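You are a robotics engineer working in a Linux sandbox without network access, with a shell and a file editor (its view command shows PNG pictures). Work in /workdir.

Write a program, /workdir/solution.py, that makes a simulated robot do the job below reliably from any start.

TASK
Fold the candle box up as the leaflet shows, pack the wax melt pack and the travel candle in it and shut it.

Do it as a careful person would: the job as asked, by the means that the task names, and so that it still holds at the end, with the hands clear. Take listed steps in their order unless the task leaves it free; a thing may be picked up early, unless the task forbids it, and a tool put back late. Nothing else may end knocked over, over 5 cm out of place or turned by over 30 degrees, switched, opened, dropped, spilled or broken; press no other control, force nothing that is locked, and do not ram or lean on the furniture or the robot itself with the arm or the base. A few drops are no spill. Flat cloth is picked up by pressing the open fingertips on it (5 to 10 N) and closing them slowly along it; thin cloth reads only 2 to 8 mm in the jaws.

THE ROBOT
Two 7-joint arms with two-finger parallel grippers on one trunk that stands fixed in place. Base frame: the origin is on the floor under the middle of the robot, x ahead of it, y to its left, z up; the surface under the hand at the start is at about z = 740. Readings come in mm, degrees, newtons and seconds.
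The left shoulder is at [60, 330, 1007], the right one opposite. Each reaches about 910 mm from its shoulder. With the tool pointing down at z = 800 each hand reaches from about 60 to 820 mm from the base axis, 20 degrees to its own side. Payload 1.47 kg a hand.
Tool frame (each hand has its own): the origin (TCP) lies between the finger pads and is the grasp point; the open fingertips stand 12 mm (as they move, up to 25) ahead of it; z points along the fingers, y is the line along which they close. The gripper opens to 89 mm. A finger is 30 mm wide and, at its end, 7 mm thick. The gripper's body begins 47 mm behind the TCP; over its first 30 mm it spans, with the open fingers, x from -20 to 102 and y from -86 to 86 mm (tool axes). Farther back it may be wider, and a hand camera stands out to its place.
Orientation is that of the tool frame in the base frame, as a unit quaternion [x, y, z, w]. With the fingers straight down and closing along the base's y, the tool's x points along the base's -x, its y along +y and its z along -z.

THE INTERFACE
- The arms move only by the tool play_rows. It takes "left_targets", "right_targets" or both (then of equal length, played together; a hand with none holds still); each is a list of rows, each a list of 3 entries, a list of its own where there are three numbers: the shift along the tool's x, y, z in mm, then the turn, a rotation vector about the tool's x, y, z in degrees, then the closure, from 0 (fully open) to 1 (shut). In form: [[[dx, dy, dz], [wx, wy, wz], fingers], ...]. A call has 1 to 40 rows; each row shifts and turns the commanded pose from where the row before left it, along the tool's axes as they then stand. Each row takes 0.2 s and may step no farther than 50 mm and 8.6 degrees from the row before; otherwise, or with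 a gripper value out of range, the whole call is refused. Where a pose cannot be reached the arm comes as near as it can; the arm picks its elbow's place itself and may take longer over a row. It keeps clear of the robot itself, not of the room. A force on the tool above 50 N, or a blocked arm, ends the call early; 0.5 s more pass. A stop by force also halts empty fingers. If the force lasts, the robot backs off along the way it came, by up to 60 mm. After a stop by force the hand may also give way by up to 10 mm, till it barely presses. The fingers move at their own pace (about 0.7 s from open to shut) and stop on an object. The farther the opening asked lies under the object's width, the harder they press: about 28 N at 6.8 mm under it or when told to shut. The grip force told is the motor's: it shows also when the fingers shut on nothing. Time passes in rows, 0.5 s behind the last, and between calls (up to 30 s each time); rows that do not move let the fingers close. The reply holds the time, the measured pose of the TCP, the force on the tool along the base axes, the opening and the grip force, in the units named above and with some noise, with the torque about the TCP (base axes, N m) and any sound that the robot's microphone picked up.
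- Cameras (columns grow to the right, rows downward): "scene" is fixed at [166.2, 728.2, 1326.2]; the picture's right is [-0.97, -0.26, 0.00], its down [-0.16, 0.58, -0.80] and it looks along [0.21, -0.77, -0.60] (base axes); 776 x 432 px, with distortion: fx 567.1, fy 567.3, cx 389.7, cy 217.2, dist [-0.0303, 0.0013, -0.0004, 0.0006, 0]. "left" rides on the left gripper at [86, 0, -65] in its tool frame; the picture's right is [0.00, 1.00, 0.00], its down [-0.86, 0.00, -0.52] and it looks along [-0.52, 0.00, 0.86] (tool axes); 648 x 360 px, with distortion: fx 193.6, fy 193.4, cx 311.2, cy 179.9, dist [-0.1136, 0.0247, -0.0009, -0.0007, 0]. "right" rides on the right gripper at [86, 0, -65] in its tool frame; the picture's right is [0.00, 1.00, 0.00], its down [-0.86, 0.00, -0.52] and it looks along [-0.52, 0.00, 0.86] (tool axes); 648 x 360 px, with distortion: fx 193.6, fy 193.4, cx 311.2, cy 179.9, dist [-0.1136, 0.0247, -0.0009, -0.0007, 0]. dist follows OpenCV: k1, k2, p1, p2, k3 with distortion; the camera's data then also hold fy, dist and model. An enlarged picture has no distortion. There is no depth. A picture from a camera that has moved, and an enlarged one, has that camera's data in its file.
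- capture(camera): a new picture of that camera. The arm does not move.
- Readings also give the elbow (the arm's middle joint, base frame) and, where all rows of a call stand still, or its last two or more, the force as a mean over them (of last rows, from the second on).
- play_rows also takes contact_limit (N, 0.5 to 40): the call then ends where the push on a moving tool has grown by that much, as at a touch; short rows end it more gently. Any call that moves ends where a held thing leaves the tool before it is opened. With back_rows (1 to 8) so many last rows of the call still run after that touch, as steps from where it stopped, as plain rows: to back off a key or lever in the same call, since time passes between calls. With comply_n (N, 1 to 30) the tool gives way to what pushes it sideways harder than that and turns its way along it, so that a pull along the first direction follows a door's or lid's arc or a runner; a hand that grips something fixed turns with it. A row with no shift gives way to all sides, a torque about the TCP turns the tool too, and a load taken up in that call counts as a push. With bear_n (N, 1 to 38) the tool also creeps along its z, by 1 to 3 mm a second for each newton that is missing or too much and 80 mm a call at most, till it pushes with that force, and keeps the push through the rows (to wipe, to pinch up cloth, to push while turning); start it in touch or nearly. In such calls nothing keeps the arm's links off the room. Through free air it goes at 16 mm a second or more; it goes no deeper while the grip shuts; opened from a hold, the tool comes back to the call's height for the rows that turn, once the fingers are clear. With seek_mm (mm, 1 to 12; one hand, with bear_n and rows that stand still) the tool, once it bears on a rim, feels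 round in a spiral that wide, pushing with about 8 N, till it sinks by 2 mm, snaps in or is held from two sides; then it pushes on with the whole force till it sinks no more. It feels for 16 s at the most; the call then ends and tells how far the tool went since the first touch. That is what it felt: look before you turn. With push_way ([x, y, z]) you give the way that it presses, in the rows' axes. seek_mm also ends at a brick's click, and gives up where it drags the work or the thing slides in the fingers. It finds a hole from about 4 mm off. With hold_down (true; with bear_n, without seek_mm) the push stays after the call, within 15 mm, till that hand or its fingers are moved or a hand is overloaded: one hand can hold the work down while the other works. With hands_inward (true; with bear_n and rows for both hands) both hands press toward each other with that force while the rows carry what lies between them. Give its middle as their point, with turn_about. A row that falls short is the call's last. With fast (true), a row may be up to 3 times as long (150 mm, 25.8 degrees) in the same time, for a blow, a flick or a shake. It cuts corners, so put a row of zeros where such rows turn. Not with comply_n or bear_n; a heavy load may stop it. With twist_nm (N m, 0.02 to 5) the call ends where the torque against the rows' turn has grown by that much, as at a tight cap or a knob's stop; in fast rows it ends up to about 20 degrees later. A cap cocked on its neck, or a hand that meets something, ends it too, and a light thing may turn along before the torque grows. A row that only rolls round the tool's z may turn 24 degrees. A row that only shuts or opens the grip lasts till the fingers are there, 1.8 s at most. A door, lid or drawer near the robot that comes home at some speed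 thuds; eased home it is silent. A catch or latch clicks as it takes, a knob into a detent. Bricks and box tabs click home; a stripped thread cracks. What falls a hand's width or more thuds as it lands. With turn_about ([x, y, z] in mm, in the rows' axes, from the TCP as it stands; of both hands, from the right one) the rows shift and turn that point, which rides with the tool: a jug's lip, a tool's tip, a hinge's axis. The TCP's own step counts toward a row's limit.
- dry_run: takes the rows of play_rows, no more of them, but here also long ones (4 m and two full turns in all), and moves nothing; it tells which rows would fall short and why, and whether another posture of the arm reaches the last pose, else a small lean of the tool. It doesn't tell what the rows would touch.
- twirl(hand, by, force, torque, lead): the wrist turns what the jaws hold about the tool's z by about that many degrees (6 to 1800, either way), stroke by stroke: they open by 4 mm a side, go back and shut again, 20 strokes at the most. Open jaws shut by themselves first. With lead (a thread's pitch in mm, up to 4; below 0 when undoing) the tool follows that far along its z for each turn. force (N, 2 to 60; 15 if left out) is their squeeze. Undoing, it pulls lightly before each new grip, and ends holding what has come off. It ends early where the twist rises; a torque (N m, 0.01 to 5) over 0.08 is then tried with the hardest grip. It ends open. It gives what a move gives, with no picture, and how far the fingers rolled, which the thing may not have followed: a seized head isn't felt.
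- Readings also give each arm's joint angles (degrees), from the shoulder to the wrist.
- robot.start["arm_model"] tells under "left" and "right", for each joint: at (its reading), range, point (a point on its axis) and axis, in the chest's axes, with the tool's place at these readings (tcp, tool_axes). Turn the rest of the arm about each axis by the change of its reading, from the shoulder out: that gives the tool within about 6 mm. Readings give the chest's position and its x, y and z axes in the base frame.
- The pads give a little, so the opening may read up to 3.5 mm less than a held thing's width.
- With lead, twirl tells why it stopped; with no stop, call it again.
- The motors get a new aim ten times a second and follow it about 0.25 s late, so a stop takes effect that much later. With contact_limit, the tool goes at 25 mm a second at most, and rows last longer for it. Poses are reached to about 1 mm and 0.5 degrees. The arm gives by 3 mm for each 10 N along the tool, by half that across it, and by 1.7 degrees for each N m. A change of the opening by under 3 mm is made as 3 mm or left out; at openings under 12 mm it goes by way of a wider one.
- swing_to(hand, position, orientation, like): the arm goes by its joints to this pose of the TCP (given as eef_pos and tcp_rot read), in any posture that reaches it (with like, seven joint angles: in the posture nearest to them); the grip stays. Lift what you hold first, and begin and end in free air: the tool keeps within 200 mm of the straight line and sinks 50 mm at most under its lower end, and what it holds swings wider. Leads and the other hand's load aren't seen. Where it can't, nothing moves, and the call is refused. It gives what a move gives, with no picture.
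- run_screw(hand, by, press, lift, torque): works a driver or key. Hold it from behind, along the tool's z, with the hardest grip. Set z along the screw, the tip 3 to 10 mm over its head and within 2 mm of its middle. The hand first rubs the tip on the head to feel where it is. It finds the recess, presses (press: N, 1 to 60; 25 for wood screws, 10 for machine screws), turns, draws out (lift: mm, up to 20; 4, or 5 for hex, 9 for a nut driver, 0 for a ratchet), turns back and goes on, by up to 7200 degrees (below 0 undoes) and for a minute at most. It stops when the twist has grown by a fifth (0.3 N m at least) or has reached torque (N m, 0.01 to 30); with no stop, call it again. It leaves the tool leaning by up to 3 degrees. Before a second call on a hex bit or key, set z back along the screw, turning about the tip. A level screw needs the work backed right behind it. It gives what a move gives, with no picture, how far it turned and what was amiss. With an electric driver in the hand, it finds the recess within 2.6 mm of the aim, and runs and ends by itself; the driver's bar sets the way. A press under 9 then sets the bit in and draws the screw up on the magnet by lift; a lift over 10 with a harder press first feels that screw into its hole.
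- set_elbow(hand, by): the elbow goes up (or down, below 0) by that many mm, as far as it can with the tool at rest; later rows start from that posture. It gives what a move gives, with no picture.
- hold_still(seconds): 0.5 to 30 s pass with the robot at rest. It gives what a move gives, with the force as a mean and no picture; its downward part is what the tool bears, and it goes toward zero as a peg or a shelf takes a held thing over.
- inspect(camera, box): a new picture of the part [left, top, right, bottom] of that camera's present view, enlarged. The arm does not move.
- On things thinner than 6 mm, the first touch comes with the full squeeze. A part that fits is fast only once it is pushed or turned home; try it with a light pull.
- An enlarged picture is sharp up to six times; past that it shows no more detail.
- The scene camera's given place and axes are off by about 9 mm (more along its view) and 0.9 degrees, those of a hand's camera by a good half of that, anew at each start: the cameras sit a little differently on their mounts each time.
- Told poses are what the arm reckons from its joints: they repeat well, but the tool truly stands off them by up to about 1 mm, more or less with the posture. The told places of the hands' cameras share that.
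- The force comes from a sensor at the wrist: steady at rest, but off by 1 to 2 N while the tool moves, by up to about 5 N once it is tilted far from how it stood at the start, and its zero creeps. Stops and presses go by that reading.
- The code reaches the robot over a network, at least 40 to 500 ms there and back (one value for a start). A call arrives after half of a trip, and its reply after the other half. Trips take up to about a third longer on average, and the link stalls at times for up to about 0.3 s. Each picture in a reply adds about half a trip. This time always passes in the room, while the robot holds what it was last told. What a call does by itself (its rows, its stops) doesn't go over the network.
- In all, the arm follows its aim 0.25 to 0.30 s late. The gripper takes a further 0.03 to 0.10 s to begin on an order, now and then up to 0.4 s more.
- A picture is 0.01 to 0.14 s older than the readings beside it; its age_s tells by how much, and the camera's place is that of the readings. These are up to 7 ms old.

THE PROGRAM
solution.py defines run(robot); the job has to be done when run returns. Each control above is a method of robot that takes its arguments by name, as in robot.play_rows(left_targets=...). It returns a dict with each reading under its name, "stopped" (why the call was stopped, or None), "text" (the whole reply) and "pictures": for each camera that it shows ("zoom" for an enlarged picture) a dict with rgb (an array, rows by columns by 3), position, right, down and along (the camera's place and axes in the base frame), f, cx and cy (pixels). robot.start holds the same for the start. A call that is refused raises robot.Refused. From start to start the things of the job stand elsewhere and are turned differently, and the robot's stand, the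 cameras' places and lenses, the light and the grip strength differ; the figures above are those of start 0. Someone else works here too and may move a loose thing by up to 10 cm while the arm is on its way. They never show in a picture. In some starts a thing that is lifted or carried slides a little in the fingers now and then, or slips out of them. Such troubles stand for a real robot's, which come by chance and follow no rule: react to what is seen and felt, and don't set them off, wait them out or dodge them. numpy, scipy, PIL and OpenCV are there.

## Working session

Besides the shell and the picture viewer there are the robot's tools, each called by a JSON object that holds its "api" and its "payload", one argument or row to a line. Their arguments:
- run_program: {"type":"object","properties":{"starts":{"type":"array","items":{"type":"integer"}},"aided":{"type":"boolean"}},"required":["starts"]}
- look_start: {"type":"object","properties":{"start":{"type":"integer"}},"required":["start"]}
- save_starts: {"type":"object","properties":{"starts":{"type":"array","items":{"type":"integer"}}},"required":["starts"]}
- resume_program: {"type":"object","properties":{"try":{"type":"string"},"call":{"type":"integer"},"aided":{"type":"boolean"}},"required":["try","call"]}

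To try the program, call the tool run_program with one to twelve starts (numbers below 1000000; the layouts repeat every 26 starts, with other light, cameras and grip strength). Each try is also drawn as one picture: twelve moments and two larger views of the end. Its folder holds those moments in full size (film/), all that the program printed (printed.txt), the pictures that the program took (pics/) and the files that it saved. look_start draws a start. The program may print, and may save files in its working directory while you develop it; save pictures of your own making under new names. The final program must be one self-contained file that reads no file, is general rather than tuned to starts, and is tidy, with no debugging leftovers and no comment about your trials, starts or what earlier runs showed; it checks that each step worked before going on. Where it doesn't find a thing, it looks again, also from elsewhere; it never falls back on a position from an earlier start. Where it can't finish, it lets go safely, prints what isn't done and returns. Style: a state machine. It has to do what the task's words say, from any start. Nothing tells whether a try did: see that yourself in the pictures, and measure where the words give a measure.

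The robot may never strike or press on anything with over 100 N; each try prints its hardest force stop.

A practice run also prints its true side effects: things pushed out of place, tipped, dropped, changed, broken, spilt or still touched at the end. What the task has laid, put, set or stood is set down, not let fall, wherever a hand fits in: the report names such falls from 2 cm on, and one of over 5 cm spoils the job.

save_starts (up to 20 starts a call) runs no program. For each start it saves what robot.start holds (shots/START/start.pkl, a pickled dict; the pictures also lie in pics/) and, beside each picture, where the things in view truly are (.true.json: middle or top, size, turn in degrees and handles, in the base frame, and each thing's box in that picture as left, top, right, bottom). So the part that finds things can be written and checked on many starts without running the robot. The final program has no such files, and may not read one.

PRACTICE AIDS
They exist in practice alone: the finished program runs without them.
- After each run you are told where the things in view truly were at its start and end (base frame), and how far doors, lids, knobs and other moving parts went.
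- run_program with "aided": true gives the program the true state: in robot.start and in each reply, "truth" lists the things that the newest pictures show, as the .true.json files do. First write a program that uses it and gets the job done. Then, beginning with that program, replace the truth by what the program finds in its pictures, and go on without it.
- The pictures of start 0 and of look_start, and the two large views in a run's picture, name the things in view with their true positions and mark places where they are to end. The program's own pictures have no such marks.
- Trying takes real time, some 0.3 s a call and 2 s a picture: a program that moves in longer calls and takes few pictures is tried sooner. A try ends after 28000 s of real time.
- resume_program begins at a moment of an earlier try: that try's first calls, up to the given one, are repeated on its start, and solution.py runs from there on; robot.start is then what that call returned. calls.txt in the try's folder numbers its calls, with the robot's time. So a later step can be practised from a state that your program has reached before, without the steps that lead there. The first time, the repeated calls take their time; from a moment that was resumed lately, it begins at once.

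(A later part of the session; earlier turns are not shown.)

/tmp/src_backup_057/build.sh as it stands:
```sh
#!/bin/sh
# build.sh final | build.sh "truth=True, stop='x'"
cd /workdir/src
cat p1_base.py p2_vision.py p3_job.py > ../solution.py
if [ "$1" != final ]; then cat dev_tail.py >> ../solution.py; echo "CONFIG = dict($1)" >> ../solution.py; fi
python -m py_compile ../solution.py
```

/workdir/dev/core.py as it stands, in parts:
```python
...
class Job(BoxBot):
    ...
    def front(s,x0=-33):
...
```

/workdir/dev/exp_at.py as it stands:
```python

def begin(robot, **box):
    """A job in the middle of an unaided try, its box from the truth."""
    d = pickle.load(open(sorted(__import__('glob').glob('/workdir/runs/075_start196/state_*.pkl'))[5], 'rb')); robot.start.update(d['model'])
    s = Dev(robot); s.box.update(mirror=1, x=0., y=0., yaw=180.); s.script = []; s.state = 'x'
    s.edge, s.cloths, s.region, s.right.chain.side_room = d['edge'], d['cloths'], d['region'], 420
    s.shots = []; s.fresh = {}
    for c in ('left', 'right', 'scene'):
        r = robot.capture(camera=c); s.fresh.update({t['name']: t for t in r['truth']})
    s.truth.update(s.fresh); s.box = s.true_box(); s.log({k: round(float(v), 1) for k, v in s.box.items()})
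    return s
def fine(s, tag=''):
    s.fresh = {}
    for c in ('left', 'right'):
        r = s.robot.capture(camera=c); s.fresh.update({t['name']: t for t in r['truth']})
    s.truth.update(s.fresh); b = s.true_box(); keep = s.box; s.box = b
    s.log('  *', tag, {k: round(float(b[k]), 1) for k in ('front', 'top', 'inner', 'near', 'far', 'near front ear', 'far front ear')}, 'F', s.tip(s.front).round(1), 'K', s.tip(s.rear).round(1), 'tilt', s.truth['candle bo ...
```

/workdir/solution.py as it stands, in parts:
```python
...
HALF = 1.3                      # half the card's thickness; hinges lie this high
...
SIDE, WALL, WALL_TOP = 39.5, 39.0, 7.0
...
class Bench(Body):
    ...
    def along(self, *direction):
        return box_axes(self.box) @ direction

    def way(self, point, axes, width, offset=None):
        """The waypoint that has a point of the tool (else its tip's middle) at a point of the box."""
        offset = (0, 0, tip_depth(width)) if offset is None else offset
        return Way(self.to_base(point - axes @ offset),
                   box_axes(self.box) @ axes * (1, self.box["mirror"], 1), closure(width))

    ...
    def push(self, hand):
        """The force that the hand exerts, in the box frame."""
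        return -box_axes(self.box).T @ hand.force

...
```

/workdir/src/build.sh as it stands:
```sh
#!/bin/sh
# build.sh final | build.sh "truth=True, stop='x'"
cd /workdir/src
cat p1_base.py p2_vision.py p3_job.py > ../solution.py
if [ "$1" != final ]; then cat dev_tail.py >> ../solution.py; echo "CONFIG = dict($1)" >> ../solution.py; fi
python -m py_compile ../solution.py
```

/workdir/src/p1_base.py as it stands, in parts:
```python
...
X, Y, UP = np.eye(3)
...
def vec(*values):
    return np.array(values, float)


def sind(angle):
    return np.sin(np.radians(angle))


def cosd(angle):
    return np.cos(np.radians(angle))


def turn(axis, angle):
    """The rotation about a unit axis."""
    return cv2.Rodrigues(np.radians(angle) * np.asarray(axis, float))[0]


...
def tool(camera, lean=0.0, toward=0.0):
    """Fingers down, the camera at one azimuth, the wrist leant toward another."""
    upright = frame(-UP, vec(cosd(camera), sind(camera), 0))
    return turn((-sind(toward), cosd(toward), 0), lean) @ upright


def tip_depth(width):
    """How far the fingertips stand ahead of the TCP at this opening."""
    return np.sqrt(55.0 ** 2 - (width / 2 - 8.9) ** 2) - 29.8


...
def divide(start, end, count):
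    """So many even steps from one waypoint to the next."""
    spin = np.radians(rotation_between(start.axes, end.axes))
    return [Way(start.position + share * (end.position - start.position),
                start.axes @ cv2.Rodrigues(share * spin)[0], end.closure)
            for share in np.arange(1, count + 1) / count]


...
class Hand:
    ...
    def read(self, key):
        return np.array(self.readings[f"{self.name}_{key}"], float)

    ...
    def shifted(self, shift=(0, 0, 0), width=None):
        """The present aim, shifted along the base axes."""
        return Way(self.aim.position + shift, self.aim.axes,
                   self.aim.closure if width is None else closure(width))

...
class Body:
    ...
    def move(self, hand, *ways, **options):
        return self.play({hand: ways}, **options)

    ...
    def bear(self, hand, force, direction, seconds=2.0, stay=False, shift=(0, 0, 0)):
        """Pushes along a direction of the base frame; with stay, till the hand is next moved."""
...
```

{"api": "resume_program", "payload": {
  "try": "077_start221",
  "call": 155,
  "aided": true
}}

```text
start 221: the program ran to its end; ended at 360 s after 28 calls; force stops 0; side effects: candle box is still touched; candle box inner is still touched; picture: runs/079_start221/film.png
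truly, at the start (base frame, mm): candle box middle [384.0, 93.0, 741.0], turned 174.0 degrees; wax melt pack middle [532.0, -108.0, 752.0], turned 26.0 degrees; candle box inside top [384.0, 91.0, 743.0], turned 174.0 degrees; travel candle middle [547.0, 204.0, 754.0], turned -73.0 degrees; candle box left lid wing middle [445.0, -79.0, 741.0], turned to 0.0 degrees (shut 90.0, open 0.0); candle box left back ear middle [463.0, 1.0, 741.0], turned to 0.0 degrees (shut 90.0, open 0.0); candle box lid middle [367.0, -68.0, 741.0], turned to -0.0 degrees (shut 90.0, open 0.0); candle box lid flap middle [360.0, -142.0, 741.0], turned to 0.0 degrees (shut 90.0, open 0.0); candle box back wall middle [375.0, 10.0, 741.0], turned to -0.0 degrees (shut 90.0, open 0.0); candle box left side middle [472.0, 84.0, 741.0], turned to -0.0 degrees (shut 90.0, open 0.0); candle box right lid wing middle [289.0, -63.0, 741.0], turned to 0.0 degrees (shut 90.0, open 0.0); box leaflet middle [698.0, 30.0, 873.0], turned -90.0 degrees; towel middle [369.0, -261.0, 759.0], its own corners [[276.0, -264.0, 741.0], [359.0, -305.0, 741.0], [493.0, -282.0, 741.0], [440.0, -256.0, 772.0]], 20% lying open; candle box right back ear middle [288.0, 20.0, 741.0], turned to 0.0 degrees (shut 90.0, open 0.0); yellow t-shirt middle [340.0, 436.0, 768.0], its own corners (two of the hem, then the upper outer ends) [[277.0, 454.0, 742.0], [306.0, 367.0, 742.0], [336.0, 340.0, 741.0], [296.0, 518.0, 741.0]], the middle of its top edge [440.0, 415.0, 742.0], 20% lying open; candle box inner wall middle [398.0, 221.0, 741.0], turned to 0.0 degrees (shut 90.0, open 0.0)
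truly, at the end (base frame, mm): candle box middle [371.0, 120.0, 741.0], turned -177.0 degrees; wax melt pack middle [532.0, -108.0, 752.0], turned 26.0 degrees; candle box inside top [371.0, 118.0, 743.0], turned -177.0 degrees; travel candle middle [547.0, 204.0, 754.0], turned -73.0 degrees; candle box left front ear middle [414.0, 183.0, 762.0], turned to 89.9 degrees (shut 90.0, open 0.0); candle box inner wall middle [368.0, 177.0, 765.0], turned to 121.6 degrees (shut 90.0, open 0.0); candle box front wall middle [368.0, 184.0, 761.0], turned to 90.7 degrees (shut 90.0, open 0.0); candle box wall top middle [368.0, 181.0, 783.0], turned to 54.1 degrees (shut 90.0, open 0.0); candle box left side middle [441.0, 124.0, 761.0], turned to 87.0 degrees (shut 90.0, open 0.0); candle box right front ear middle [323.0, 178.0, 761.0], turned to 89.9 degrees (shut 90.0, open 0.0); candle box right side middle [302.0, 117.0, 761.0], turned to 89.0 degrees (shut 90.0, open 0.0); candle box right back ear middle [327.0, 54.0, 761.0], turned to 82.0 degrees (shut 90.0, open 0.0); candle box left back ear middle [422.0, 59.0, 762.0], turned to 81.4 degrees (shut 90.0, open 0.0); candle box back wall middle [375.0, 36.0, 742.0], turned to 0.0 degrees (shut 90.0, open 0.0); candle box right lid wing middle [301.0, -49.0, 742.0], turned to 1.4 degrees (shut 90.0, open 0.0); candle box lid middle [379.0, -42.0, 742.0], turned to -0.0 degrees (shut 90.0, open 0.0)
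truly, parts that move: candle box left lid wing turns from 90 (shut) to 0 (open) degrees: 0 at the start, 0 to 1.5 on the way, 1.4 at the end; candle box left back ear turns from 90 (shut) to 0 (open) degrees: 0 at the start, -0.9 to 141.4 on the way, 81.4 at the end; candle box lid turns from 90 (shut) to 0 (open) degrees: -0 at the start, -0 to 10.4 on the way, -0 at the end; candle box lid flap turns from 90 (shut) to 0 (open) degrees: 0 at the start, 0 to 0 on the way, 0 at the end; candle box back wall turns from 90 (shut) to 0 (open) degrees: -0 at the start, -0.3 to 9.6 on the way, 0 at the end; candle box left side turns from 90 (shut) to 0 (open) degrees: -0 at the start, -0 to 126.8 on the way, 87 at the end; candle box right lid wing turns from 90 (shut) to 0 (open) degrees: 0 at the start, 0 to 2.7 on the way, 1.4 at the end; candle box right back ear turns from 90 (shut) to 0 (open) degrees: 0 at the start, 0 to 143.3 on the way, 82 at the end
{front: 88.9, top: 34.6, inner: 111.8, back: 0.0, lid: 0.0, flap: 0.0, near: 89.2, near front ear: 89.4, near back ear: 82.0, near wing: 1.4, far: 83.4, far front ear: 89.2, far back ear: 81.4, far wing: 1.4, rise: 0.0, pitch: 0.0, mirror: 1.0, x: 372.2, y: 117.2, yaw: -177.9}
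#1 t338 wait F[-0.9 -6.1 -0.5]@[-33 -30 11] K[1.8 6.7 -4.3]@[69 13 8] w3.6 RS=89 LFE=89 IW=115 WT=35 RBE=82 LS=84 FW=89 LBE=81 
 * {front: 89.2, top: 35.1, inner: 115.6, near: 89.2, far: 84.4, near front ear: 89.4, far front ear: 89.3} F [-33.8 -29.8 10.5] K [68.5 13 7.5] tilt 0
#2 t340 F F[-0.8 -3 -2.6]@[-34 -33 6] K[0.6 6.3 -5.6]@[70 13 8] w3.3 IW=121 WT=38 
 * {front: 90.2, top: 38.5, inner: 122.2, near: 89.4, far: 85.7, near front ear: 89.4, far front ear: 89.6} F [-34.8 -33.4 5.6] K [68.2 13.1 7.7] tilt 0
#3 t343 Fbear F[-3.2 -9.3 0.3]@[-32 -44 4] K[2.1 9.4 -3.4]@[69 11 8] w3.9 IW=125 FW=91 WT=49 LS=87 box[1 -4 2 1 1] 
 * {front: 90.8, top: 49.6, inner: 124.4, near: 89.8, far: 86.7, near front ear: 89.4, far front ear: 89.9} F [-33.9 -39.8 4.3] K [68.7 13.4 7.8] tilt 1
#4 t345 Fbear F[-5 -7.4 -7.7]@[-33 -45 3] K[2.4 9.4 -3.4]@[69 11 8] w3.9 IW=123 WT=53 box[1 -3 0 1 0] 
#5 t348 Fbear F[-12.4 -1.3 -31.5]@[-33 -45 2] K[2.8 9.3 -3 ]@[70 11 8] w3.9 box[1 -3 0 1 0] 
 * {front: 90.7, top: 53.3, inner: 122.2, near: 89.2, far: 86.9, near front ear: 89.4, far front ear: 89.9} F [-34.3 -41 2.1] K [68.9 13 7.8] tilt 0
#6 t351 Fbear F[3.6 -7.4 -29.6]@[-33 -45 2] K[2.2 8.9 -3.7]@[69 11 8] w3.9 box[1 -3 0 1 0] 
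 * {front: 90.7, top: 53.9, inner: 121.9, near: 89.1, far: 87.0, near front ear: 89.4, far front ear: 89.9} F [-34.4 -41.1 2.2] K [68.8 13 7.8] tilt 0
#7 t354 Fbear F[-1.1 -1.6 -31.4]@[-33 -44 2] K[2.1 8.7 -3.5]@[69 12 8] w3.9 box[1 -3 0 1 0] 
 * {front: 90.7, top: 53.9, inner: 121.8, near: 89.0, far: 87.0, near front ear: 89.4, far front ear: 89.9} F [-34.4 -41 2.2] K [68.6 13.2 7.5] tilt 0
#8 t356 Fbear F[-0.4 -5 -33.1]@[-33 -44 2] K[2.2 8.6 -2.6]@[69 12 8] w3.9 box[1 -3 0 1 0] 
 * {front: 90.7, top: 54.1, inner: 121.7, near: 89.0, far: 87.0, near front ear: 89.4, far front ear: 89.9} F [-34.4 -41 2.2] K [68.7 13.3 7.6] tilt 0
#9 t359 K F[-0.2 -4.4 -32.5]@[-33 -45 2] box[1 -3 0 1 0] 
 * {front: 90.7, top: 54.1, inner: 121.6, near: 89.0, far: 87.0, near front ear: 89.9, far front ear: 89.9} F [-34.2 -41.1 2.2] K [69.4 20.7 77.4] tilt 0
```

```bash
cd /workdir
cat > /tmp/x.py <<'E'
def run(robot):
    s = begin(robot); front, rear = s.front, s.rear; x = -33
    def finger(x, y, z, lean, side, back=0.0): return s.way((x, y, z), tool(180, lean, -90), 0, (0, side, tip_depth(0) - back))
    def heading(angle): return vec(-cosd(angle), sind(angle))
    def rolling(angle, radius, *tp): return finger(x, *(vec(-63, 40.3) + WALL_TOP * heading(min(angle, 140)) + radius * heading(angle) + HALF * heading(angle - 90)), *tp)
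    front.aim = rolling(282, 26, 0, -13, 8.5); rear.aim = rear.aim._replace(closure=1.0)
    s.move(front, *[finger(x, -50, 4.5, 0, 0)] * 3, step=3)
    s.bear(front, 13, s.along(0, -1, 0), 4.0); fine(s)
    s.bear(front, 17, s.along(0, -1, 0), 3.0); fine(s)
    s.bear(front, 22, s.along(0, -1, 0), 3.0); fine(s)
    s.bear(front, 27, s.along(0, -1, 0), 3.0); fine(s)
    s.bear(front, 32, -UP, stay=True); fine(s)
    for _ in range(4):
        excess = s.push(front)[:2] - (0, -4)
        if np.linalg.norm(excess) < 1.5: break
        s.bear(front, 32, -UP, 1.0, stay=True, shift=s.along(*-excess / 1.2, 0))
    s.move(rear, *[rear.shifted(width=26)] * 3, rear.shifted(75 * UP, 26)); fine(s)
    print(re.sub(r"'", '', open('log.txt').read()))
E
sh src/build.sh "truth=False"; cat dev/exp_at.py /tmp/x.py >> solution.py; sed -n '/    def approach/,/^    def /p' src/p1_base.py; sed -n '/    def ahead/,/^    def /p' src/p1_base.py
```

```text
    def approach(self, hovers):
        """Takes hands to waypoints in free air, the farther one first, in postures fit for what is to follow."""
        ahead = self.moments_ahead(hovers)
        waiting = sorted(hovers, key=lambda hand: hovers[hand].position[0])
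        while waiting:
            hand = waiting.pop()
            courses = self.best_courses(hand, ahead, bool(waiting))
            for other in waiting:
                self.give_way(other, courses[0].transit)
            self.take_course(hand, hovers[hand], courses)

    def other(self, hand):
```

{"api": "resume_program", "payload": {
  "try": "077_start221",
  "call": 155,
  "aided": true
}}

```text
start 221: the program ran to its end; ended at 370 s after 26 calls; force stops 0; side effects: candle box is still touched; candle box left side is still touched; candle box roll is still touched; candle box inner is still touched; picture: runs/080_start221/film.png
truly, at the start (base frame, mm): candle box middle [384.0, 93.0, 741.0], turned 174.0 degrees; wax melt pack middle [532.0, -108.0, 752.0], turned 26.0 degrees; candle box inside top [384.0, 91.0, 743.0], turned 174.0 degrees; travel candle middle [547.0, 204.0, 754.0], turned -73.0 degrees; candle box left lid wing middle [445.0, -79.0, 741.0], turned to 0.0 degrees (shut 90.0, open 0.0); candle box left back ear middle [463.0, 1.0, 741.0], turned to 0.0 degrees (shut 90.0, open 0.0); candle box lid middle [367.0, -68.0, 741.0], turned to -0.0 degrees (shut 90.0, open 0.0); candle box lid flap middle [360.0, -142.0, 741.0], turned to 0.0 degrees (shut 90.0, open 0.0); candle box back wall middle [375.0, 10.0, 741.0], turned to -0.0 degrees (shut 90.0, open 0.0); candle box left side middle [472.0, 84.0, 741.0], turned to -0.0 degrees (shut 90.0, open 0.0); candle box right lid wing middle [289.0, -63.0, 741.0], turned to 0.0 degrees (shut 90.0, open 0.0); box leaflet middle [698.0, 30.0, 873.0], turned -90.0 degrees; towel middle [369.0, -261.0, 759.0], its own corners [[276.0, -264.0, 741.0],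 [359.0, -305.0, 741.0], [493.0, -282.0, 741.0], [440.0, -256.0, 772.0]], 20% lying open; candle box right back ear middle [288.0, 20.0, 741.0], turned to 0.0 degrees (shut 90.0, open 0.0); yellow t-shirt middle [340.0, 436.0, 768.0], its own corners (two of the hem, then the upper outer ends) [[277.0, 454.0, 742.0], [306.0, 367.0, 742.0], [336.0, 340.0, 741.0], [296.0, 518.0, 741.0]], the middle of its top edge [440.0, 415.0, 742.0], 20% lying open; candle box inner wall middle [398.0, 221.0, 741.0], turned to 0.0 degrees (shut 90.0, open 0.0)
truly, at the end (base frame, mm): candle box middle [361.0, 143.0, 742.0], turned -161.0 degrees; wax melt pack middle [535.0, -108.0, 752.0], turned 24.0 degrees; candle box inside top [362.0, 141.0, 743.0], turned -161.0 degrees; travel candle middle [547.0, 204.0, 754.0], turned -73.0 degrees; candle box left side middle [428.0, 165.0, 761.0], turned to 87.4 degrees (shut 90.0, open 0.0); candle box inner wall middle [343.0, 197.0, 764.0], turned to 114.7 degrees (shut 90.0, open 0.0); candle box front wall middle [341.0, 203.0, 761.0], turned to 90.1 degrees (shut 90.0, open 0.0); candle box wall top middle [342.0, 200.0, 782.0], turned to 63.2 degrees (shut 90.0, open 0.0); candle box right side middle [295.0, 120.0, 761.0], turned to 87.4 degrees (shut 90.0, open 0.0); candle box right back ear middle [336.0, 67.0, 762.0], turned to 82.0 degrees (shut 90.0, open 0.0); candle box left back ear middle [427.0, 97.0, 762.0], turned to 81.4 degrees (shut 90.0, open 0.0); candle box back wall middle [388.0, 63.0, 742.0], turned to -0.0 degrees (shut 90.0, open 0.0); candle box right lid wing middle [339.0, -39.0, 742.0], turned to 1.4 degrees (shut 90.0, open 0.0); candle box lid middle [413.0, -11.0, 742.0], turned to 0.0 degrees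 (shut 90.0, open 0.0); candle box left lid wing middle [489.0, 12.0, 742.0], turned to 1.4 degrees (shut 90.0, open 0.0); candle box lid flap middle [437.0, -81.0, 742.0], turned to 0.0 degrees (shut 90.0, open 0.0)
truly, parts that move: candle box left lid wing turns from 90 (shut) to 0 (open) degrees: 0 at the start, 0 to 1.4 on the way, 1.4 at the end; candle box left back ear turns from 90 (shut) to 0 (open) degrees: 0 at the start, 0 to 81.4 on the way, 81.4 at the end; candle box lid turns from 90 (shut) to 0 (open) degrees: -0 at the start, -0 to -0 on the way, 0 at the end; candle box lid flap turns from 90 (shut) to 0 (open) degrees: 0 at the start, 0 to 0 on the way, 0 at the end; candle box back wall turns from 90 (shut) to 0 (open) degrees: -0 at the start, -0.2 to 0.1 on the way, -0 at the end; candle box left side turns from 90 (shut) to 0 (open) degrees: -0 at the start, -0 to 87.4 on the way, 87.4 at the end; candle box right lid wing turns from 90 (shut) to 0 (open) degrees: 0 at the start, 0 to 1.4 on the way, 1.4 at the end; candle box right back ear turns from 90 (shut) to 0 (open) degrees: 0 at the start, 0 to 82 on the way, 82 at the end
{front: 88.9, top: 34.5, inner: 111.8, back: 0.0, lid: 0.0, flap: 0.0, near: 89.1, near front ear: 89.4, near back ear: 82.0, near wing: 1.4, far: 83.4, far front ear: 89.2, far back ear: 81.4, far wing: 1.4, rise: 0.0, pitch: 0.0, mirror: 1.0, x: 372.2, y: 117.2, yaw: -177.9}
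#1 t338 F F[-1.5 -3.7 -4.6]@[-34 -32 6] K[2 6.7 -4.4]@[69 13 8] w3.6 RS=89 LFE=89 IW=115 WT=42 FW=89 RBE=82 LS=85 LBE=81 
#2 t343 Fbear F[-5 -11.5 0.1]@[-31 -49 4] K[3.5 11.6 -2.7]@[69 10 8] w4.5 IW=123 FW=91 WT=54 LS=87 box[1 -6 1 3 1] 
 * {front: 90.9, top: 54.9, inner: 123.0, near: 89.8, far: 86.9, near front ear: 89.4, far front ear: 90.0} F [-34.2 -41.2 4.1] K [68.8 13.3 7.6] tilt 1
#3 t347 Fbear F[-7.2 -15.1 0.5]@[-30 -58 5] K[6.9 16.2 -0.1]@[68 8 8] w6.9 IW=122 WT=57 box[1 -12 2 6 1] 
 * {front: 90.8, top: 57.4, inner: 121.5, near: 88.7, far: 87.1, near front ear: 89.4, far front ear: 89.9} F [-35.3 -42.1 4.6] K [68.8 13.6 7.6] tilt 1
#4 t351 Fbear F[-5.9 -16.7 -1.7]@[-33 -75 5] K[5.8 17.9 0.1]@[69 7 8] w10.8 RS=87 box[6 -23 2 14 1] 
 * {front: 90.7, top: 57.5, inner: 121.2, near: 87.1, far: 87.2, near front ear: 89.4, far front ear: 89.9} F [-50.4 -40.8 4.9] K [68.8 14.1 7.8] tilt 1
#5 t356 Fbear F[-10.7 -25.5 -4.2]@[-31 -86 6] K[10.8 25.8 2.2]@[67 4 8] w13.2 box[6 -31 2 18 1] 
 * {front: 90.7, top: 57.9, inner: 121.1, near: 86.9, far: 87.2, near front ear: 89.4, far front ear: 89.9} F [-51.9 -41.2 5.7] K [68.9 14.4 8 ] tilt 1
#6 t359 Fbear F[-17.4 -19.6 -32.3]@[-31 -86 3] K[12.3 26.3 4.2]@[67 4 8] w14.1 IW=118 WT=61 box[6 -30 1 18 0] 
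 * {front: 90.5, top: 61.4, inner: 117.9, near: 87.0, far: 87.3, near front ear: 89.4, far front ear: 89.9} F [-52.6 -41.4 3.2] K [68.4 14.5 7.8] tilt 0
#7 t362 Fbear F[3 -5.9 -30.2]@[-29 -81 3] K[4 17.1 -2.6]@[71 8 8] w13.2 IW=115 WT=63 box[9 -26 0 17 0] 
#8 t364 Fbear F[-2.7 -2.9 -31 ]@[-29 -80 2] K[3.7 16.5 -2.6]@[71 8 8] w13.2 box[9 -26 0 17 0] 
#9 t366 Fbear F[2.6 -5.7 -31.5]@[-29 -80 3] K[3.8 16.4 -1.9]@[71 8 8] w13.2 box[10 -26 0 17 0] 
#10 t368 Fbear F[-1.3 -4.1 -31.7]@[-29 -80 3] K[3.5 16.1 -1.8]@[71 8 8] w13.2 box[10 -26 0 17 0] 
#11 t370 K F[-1.2 -4.1 -29.8]@[-29 -80 3] box[10 -26 1 17 0] 
 * {front: 90.1, top: 63.2, inner: 114.7, near: 87.4, far: 87.4, near front ear: 89.4, far front ear: 89.9} F [-52.5 -40.3 2.5] K [70.5 25.1 76.9] tilt 0
```

```bash
cd /workdir
cat > /tmp/x.py <<'E'
def run(robot):
    s = begin(robot); front, rear = s.front, s.rear
    front.aim = front.aim._replace(closure=1.0); rear.aim = rear.aim._replace(closure=1.0)
    s.move(rear, rear.shifted(25 * UP), step=8); fine(s)
    for a in (12, 12):
        way = front.aim._replace(axes=turn(UP, a) @ front.aim.axes)
        s.move(front, *divide(front.aim, way, 6), bear_n=32, push_way=[0, 0, 1], hold_down=True); fine(s)
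    for force in (8, 20, 32):
        s.bear(rear, force, -UP); fine(s)
    print(re.sub(r"'", '', open('log.txt').read()))
E
sh src/build.sh "truth=False"; cat dev/exp_at.py /tmp/x.py >> solution.py; sed -n '/    def moments_ahead/,/^    def /p' src/p1_base.py
```

```text
    def moments_ahead(self, hovers):
        """What the script expects from this approach on."""
        while self.script and not self.script[0].approaching:
            self.script.pop(0)
        self.script = self.script[1:]
        return [Moment({hand.name: hovers.get(hand, hand.aim) for hand in self.hands}, ()), *self.script]

    def courses_ahead(self, hand, other, ahead, may_swing):
```

{"api": "resume_program", "payload": {
  "try": "077_start221",
  "call": 173,
  "aided": true
}}

```text
start 221: the program ran to its end; ended at 389 s after 21 calls; force stops 0; side effects: candle box is still touched; candle box front is still touched; candle box roll is still touched; candle box inner is still touched; picture: runs/081_start221/film.png
truly, at the start (base frame, mm): candle box middle [384.0, 93.0, 741.0], turned 174.0 degrees; wax melt pack middle [532.0, -108.0, 752.0], turned 26.0 degrees; candle box inside top [384.0, 91.0, 743.0], turned 174.0 degrees; travel candle middle [547.0, 204.0, 754.0], turned -73.0 degrees; candle box left lid wing middle [445.0, -79.0, 741.0], turned to 0.0 degrees (shut 90.0, open 0.0); candle box left back ear middle [463.0, 1.0, 741.0], turned to 0.0 degrees (shut 90.0, open 0.0); candle box lid middle [367.0, -68.0, 741.0], turned to -0.0 degrees (shut 90.0, open 0.0); candle box lid flap middle [360.0, -142.0, 741.0], turned to 0.0 degrees (shut 90.0, open 0.0); candle box back wall middle [375.0, 10.0, 741.0], turned to -0.0 degrees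 (shut 90.0, open 0.0); candle box left side middle [472.0, 84.0, 741.0], turned to -0.0 degrees (shut 90.0, open 0.0); candle box right lid wing middle [289.0, -63.0, 741.0], turned to 0.0 degrees (shut 90.0, open 0.0); box leaflet middle [698.0, 30.0, 873.0], turned -90.0 degrees; towel middle [369.0, -261.0, 759.0], its own corners [[276.0, -264.0, 741.0], [359.0, -305.0, 741.0], [493.0, -282.0, 741.0], [440.0, -256.0, 772.0]], 20% lying open; candle box right back ear middle [288.0, 20.0, 741.0], turned to 0.0 degrees (shut 90.0, open 0.0); yellow t-shirt middle [340.0, 436.0, 768.0], its own corners (two of the hem, then the upper outer ends) [[277.0, 454.0, 742.0], [306.0, 367.0, 742.0], [336.0, 340.0, 741.0], [296.0, 518.0, 741.0]], the middle of its top edge [440.0, 415.0, 742.0], 20% lying open; candle box inner wall middle [398.0, 221.0, 741.0], turned to 0.0 degrees (shut 90.0, open 0.0)
truly, at the end (base frame, mm): candle box middle [371.0, 121.0, 741.0], turned -177.0 degrees; wax melt pack middle [532.0, -108.0, 752.0], turned 26.0 degrees; candle box inside top [371.0, 119.0, 743.0], turned -177.0 degrees; travel candle middle [547.0, 204.0, 754.0], turned -73.0 degrees; candle box left front ear middle [413.0, 184.0, 761.0], turned to 89.4 degrees (shut 90.0, open 0.0); candle box inner wall middle [368.0, 179.0, 762.0], turned to 93.9 degrees (shut 90.0, open 0.0); candle box front wall middle [368.0, 185.0, 761.0], turned to 89.3 degrees (shut 90.0, open 0.0); candle box wall top middle [368.0, 182.0, 781.0], turned to 86.3 degrees (shut 90.0, open 0.0); candle box right front ear middle [323.0, 180.0, 761.0], turned to 89.4 degrees (shut 90.0, open 0.0); candle box left side middle [440.0, 124.0, 761.0], turned to 88.6 degrees (shut 90.0, open 0.0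); candle box right side middle [302.0, 118.0, 761.0], turned to 88.6 degrees (shut 90.0, open 0.0); candle box left back ear middle [421.0, 59.0, 761.0], turned to 81.4 degrees (shut 90.0, open 0.0); candle box right back ear middle [327.0, 55.0, 761.0], turned to 82.0 degrees (shut 90.0, open 0.0); candle box back wall middle [375.0, 37.0, 741.0], turned to -0.0 degrees (shut 90.0, open 0.0); candle box lid middle [379.0, -41.0, 742.0], turned to 0.0 degrees (shut 90.0, open 0.0); candle box left lid wing middle [457.0, -40.0, 742.0], turned to 1.4 degrees (shut 90.0, open 0.0)
truly, parts that move: candle box left lid wing turns from 90 (shut) to 0 (open) degrees: 0 at the start, 0 to 1.4 on the way, 1.4 at the end; candle box left back ear turns from 90 (shut) to 0 (open) degrees: 0 at the start, 0 to 81.4 on the way, 81.4 at the end; candle box lid turns from 90 (shut) to 0 (open) degrees: -0 at the start, -0 to -0 on the way, 0 at the end; candle box lid flap turns from 90 (shut) to 0 (open) degrees: 0 at the start, 0 to 0 on the way, 0 at the end; candle box back wall turns from 90 (shut) to 0 (open) degrees: -0 at the start, -0.1 to -0 on the way, -0 at the end; candle box left side turns from 90 (shut) to 0 (open) degrees: -0 at the start, -0 to 88.6 on the way, 88.6 at the end; candle box right lid wing turns from 90 (shut) to 0 (open) degrees: 0 at the start, 0 to 0 on the way, 0 at the end; candle box right back ear turns from 90 (shut) to 0 (open) degrees: 0 at the start, 0 to 82 on the way, 82 at the end
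{front: 89.5, top: 70.6, inner: 106.3, back: -0.0, lid: 0.0, flap: 0.0, near: 88.5, near front ear: 89.5, near back ear: 82.0, near wing: 0.0, far: 87.8, far front ear: 89.5, far back ear: 81.4, far wing: 1.4, rise: 0.0, pitch: 0.0, mirror: 1.0, x: 371.0, y: 120.1, yaw: -177.2}
#1 t374 K F[-0.5 -2 -33.9]@[-34 -41 2] rq[-70 -29 141 130 35 2 91] LFE=90 IW=107 FW=90 WT=70 RFE=90 LS=88 RS=88 LBE=81 RBE=82 
 * {front: 89.6, top: 69.8, inner: 107.0, near: 88.0, far: 87.8, near front ear: 89.5, far front ear: 89.5} F [-34.5 -41.3 2.3] K [50.4 -61.5 48.6] tilt 0
#2 t376 Fbear F[1.5 -1.7 -30.5]@[-35 -42 2] IW=112 WT=68 
 * {front: 90.0, top: 68.2, inner: 111.8, near: 87.7, far: 87.7, near front ear: 89.5, far front ear: 89.5} F [-34.6 -42.2 2.3] K [50.1 -61.4 48.7] tilt 0
#3 t379 Fbear F[2.7 -4.1 -31.8]@[-36 -41 3] 
 * {front: 89.9, top: 67.9, inner: 111.2, near: 87.7, far: 87.7, near front ear: 89.5, far front ear: 89.5} F [-35.7 -41.1 2.5] K [50.1 -61.1 48.8] tilt 0
#4 t382 Kbear F[2.7 -3.7 -32.1]@[-36 -42 2] K[-1.7 -2.9 -7.9]@[50 -62 45] rq[-71 -30 142 130 35 1 91] 
 * {front: 89.9, top: 68.4, inner: 110.6, near: 87.7, far: 87.7, near front ear: 89.5, far front ear: 89.5} F [-35.7 -40.9 2.4] K [49.8 -61.1 45 ] tilt 0
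#5 t386 Kbear F[3 -3 -31.1]@[-36 -42 2] K[-6 -8.6 -21.4]@[50 -62 45] rq[-72 -30 143 130 36 0 90] IW=109 WT=70 
 * {front: 89.7, top: 70.9, inner: 108.3, near: 87.8, far: 87.8, near front ear: 89.4, far front ear: 89.4} F [-35.7 -41.1 2.4] K [50 -61.4 44.5] tilt 0
#6 t389 Kbear F[1.9 -1.3 -32.3]@[-36 -42 2] K[-8.8 -11.3 -33.5]@[49 -63 43] rq[-73 -30 144 130 36 -1 90] IW=94 WT=86 heard: click, click
 * {front: 89.3, top: 86.1, inner: 94.1, near: 88.6, far: 88.6, near front ear: 89.5, far front ear: 89.5} F [-35.3 -41.3 2.3] K [49.4 -61.8 42.6] tilt 0
```

```bash
cd /workdir; ls; ls src dev | head -100; wc -l src/*.py
```

```text
__pycache__
dev
pics
runs
shots
solution.py
src
start0
dev:
__pycache__
allfake.sh
armfit.py
brief.sh
cam.py
cl.sh
clear.py
configs.pkl
core.py
dbg.py
ed.py
ev.py
exp_at.py
exp_draw.py
exp_fan.py
exp_peel.py
exp_peel2.py
exp_side.py
final077.py
gap.py
good075
items.py
last.sh
lib.py
lid.py
lidev.py
lv.py
p1_before_075.py
p1_before_075b.py
p3_before_072.py
p3_before_075.py
part.sh
plan.py
probe_fit.py
probe_fit2.py
probes.pkl
rep.py
replay.py
sheet.py
shut.py
some.sh
startkeys.json
top.py
trace.py
trueposes.pkl
v.py

src:
build.sh
dev_tail.py
fake.py
p1_base.py
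p2_vision.py
p3_job.py
   157 src/dev_tail.py
    93 src/fake.py
   496 src/p1_base.py
   402 src/p2_vision.py
   933 src/p3_job.py
  2081 total
```

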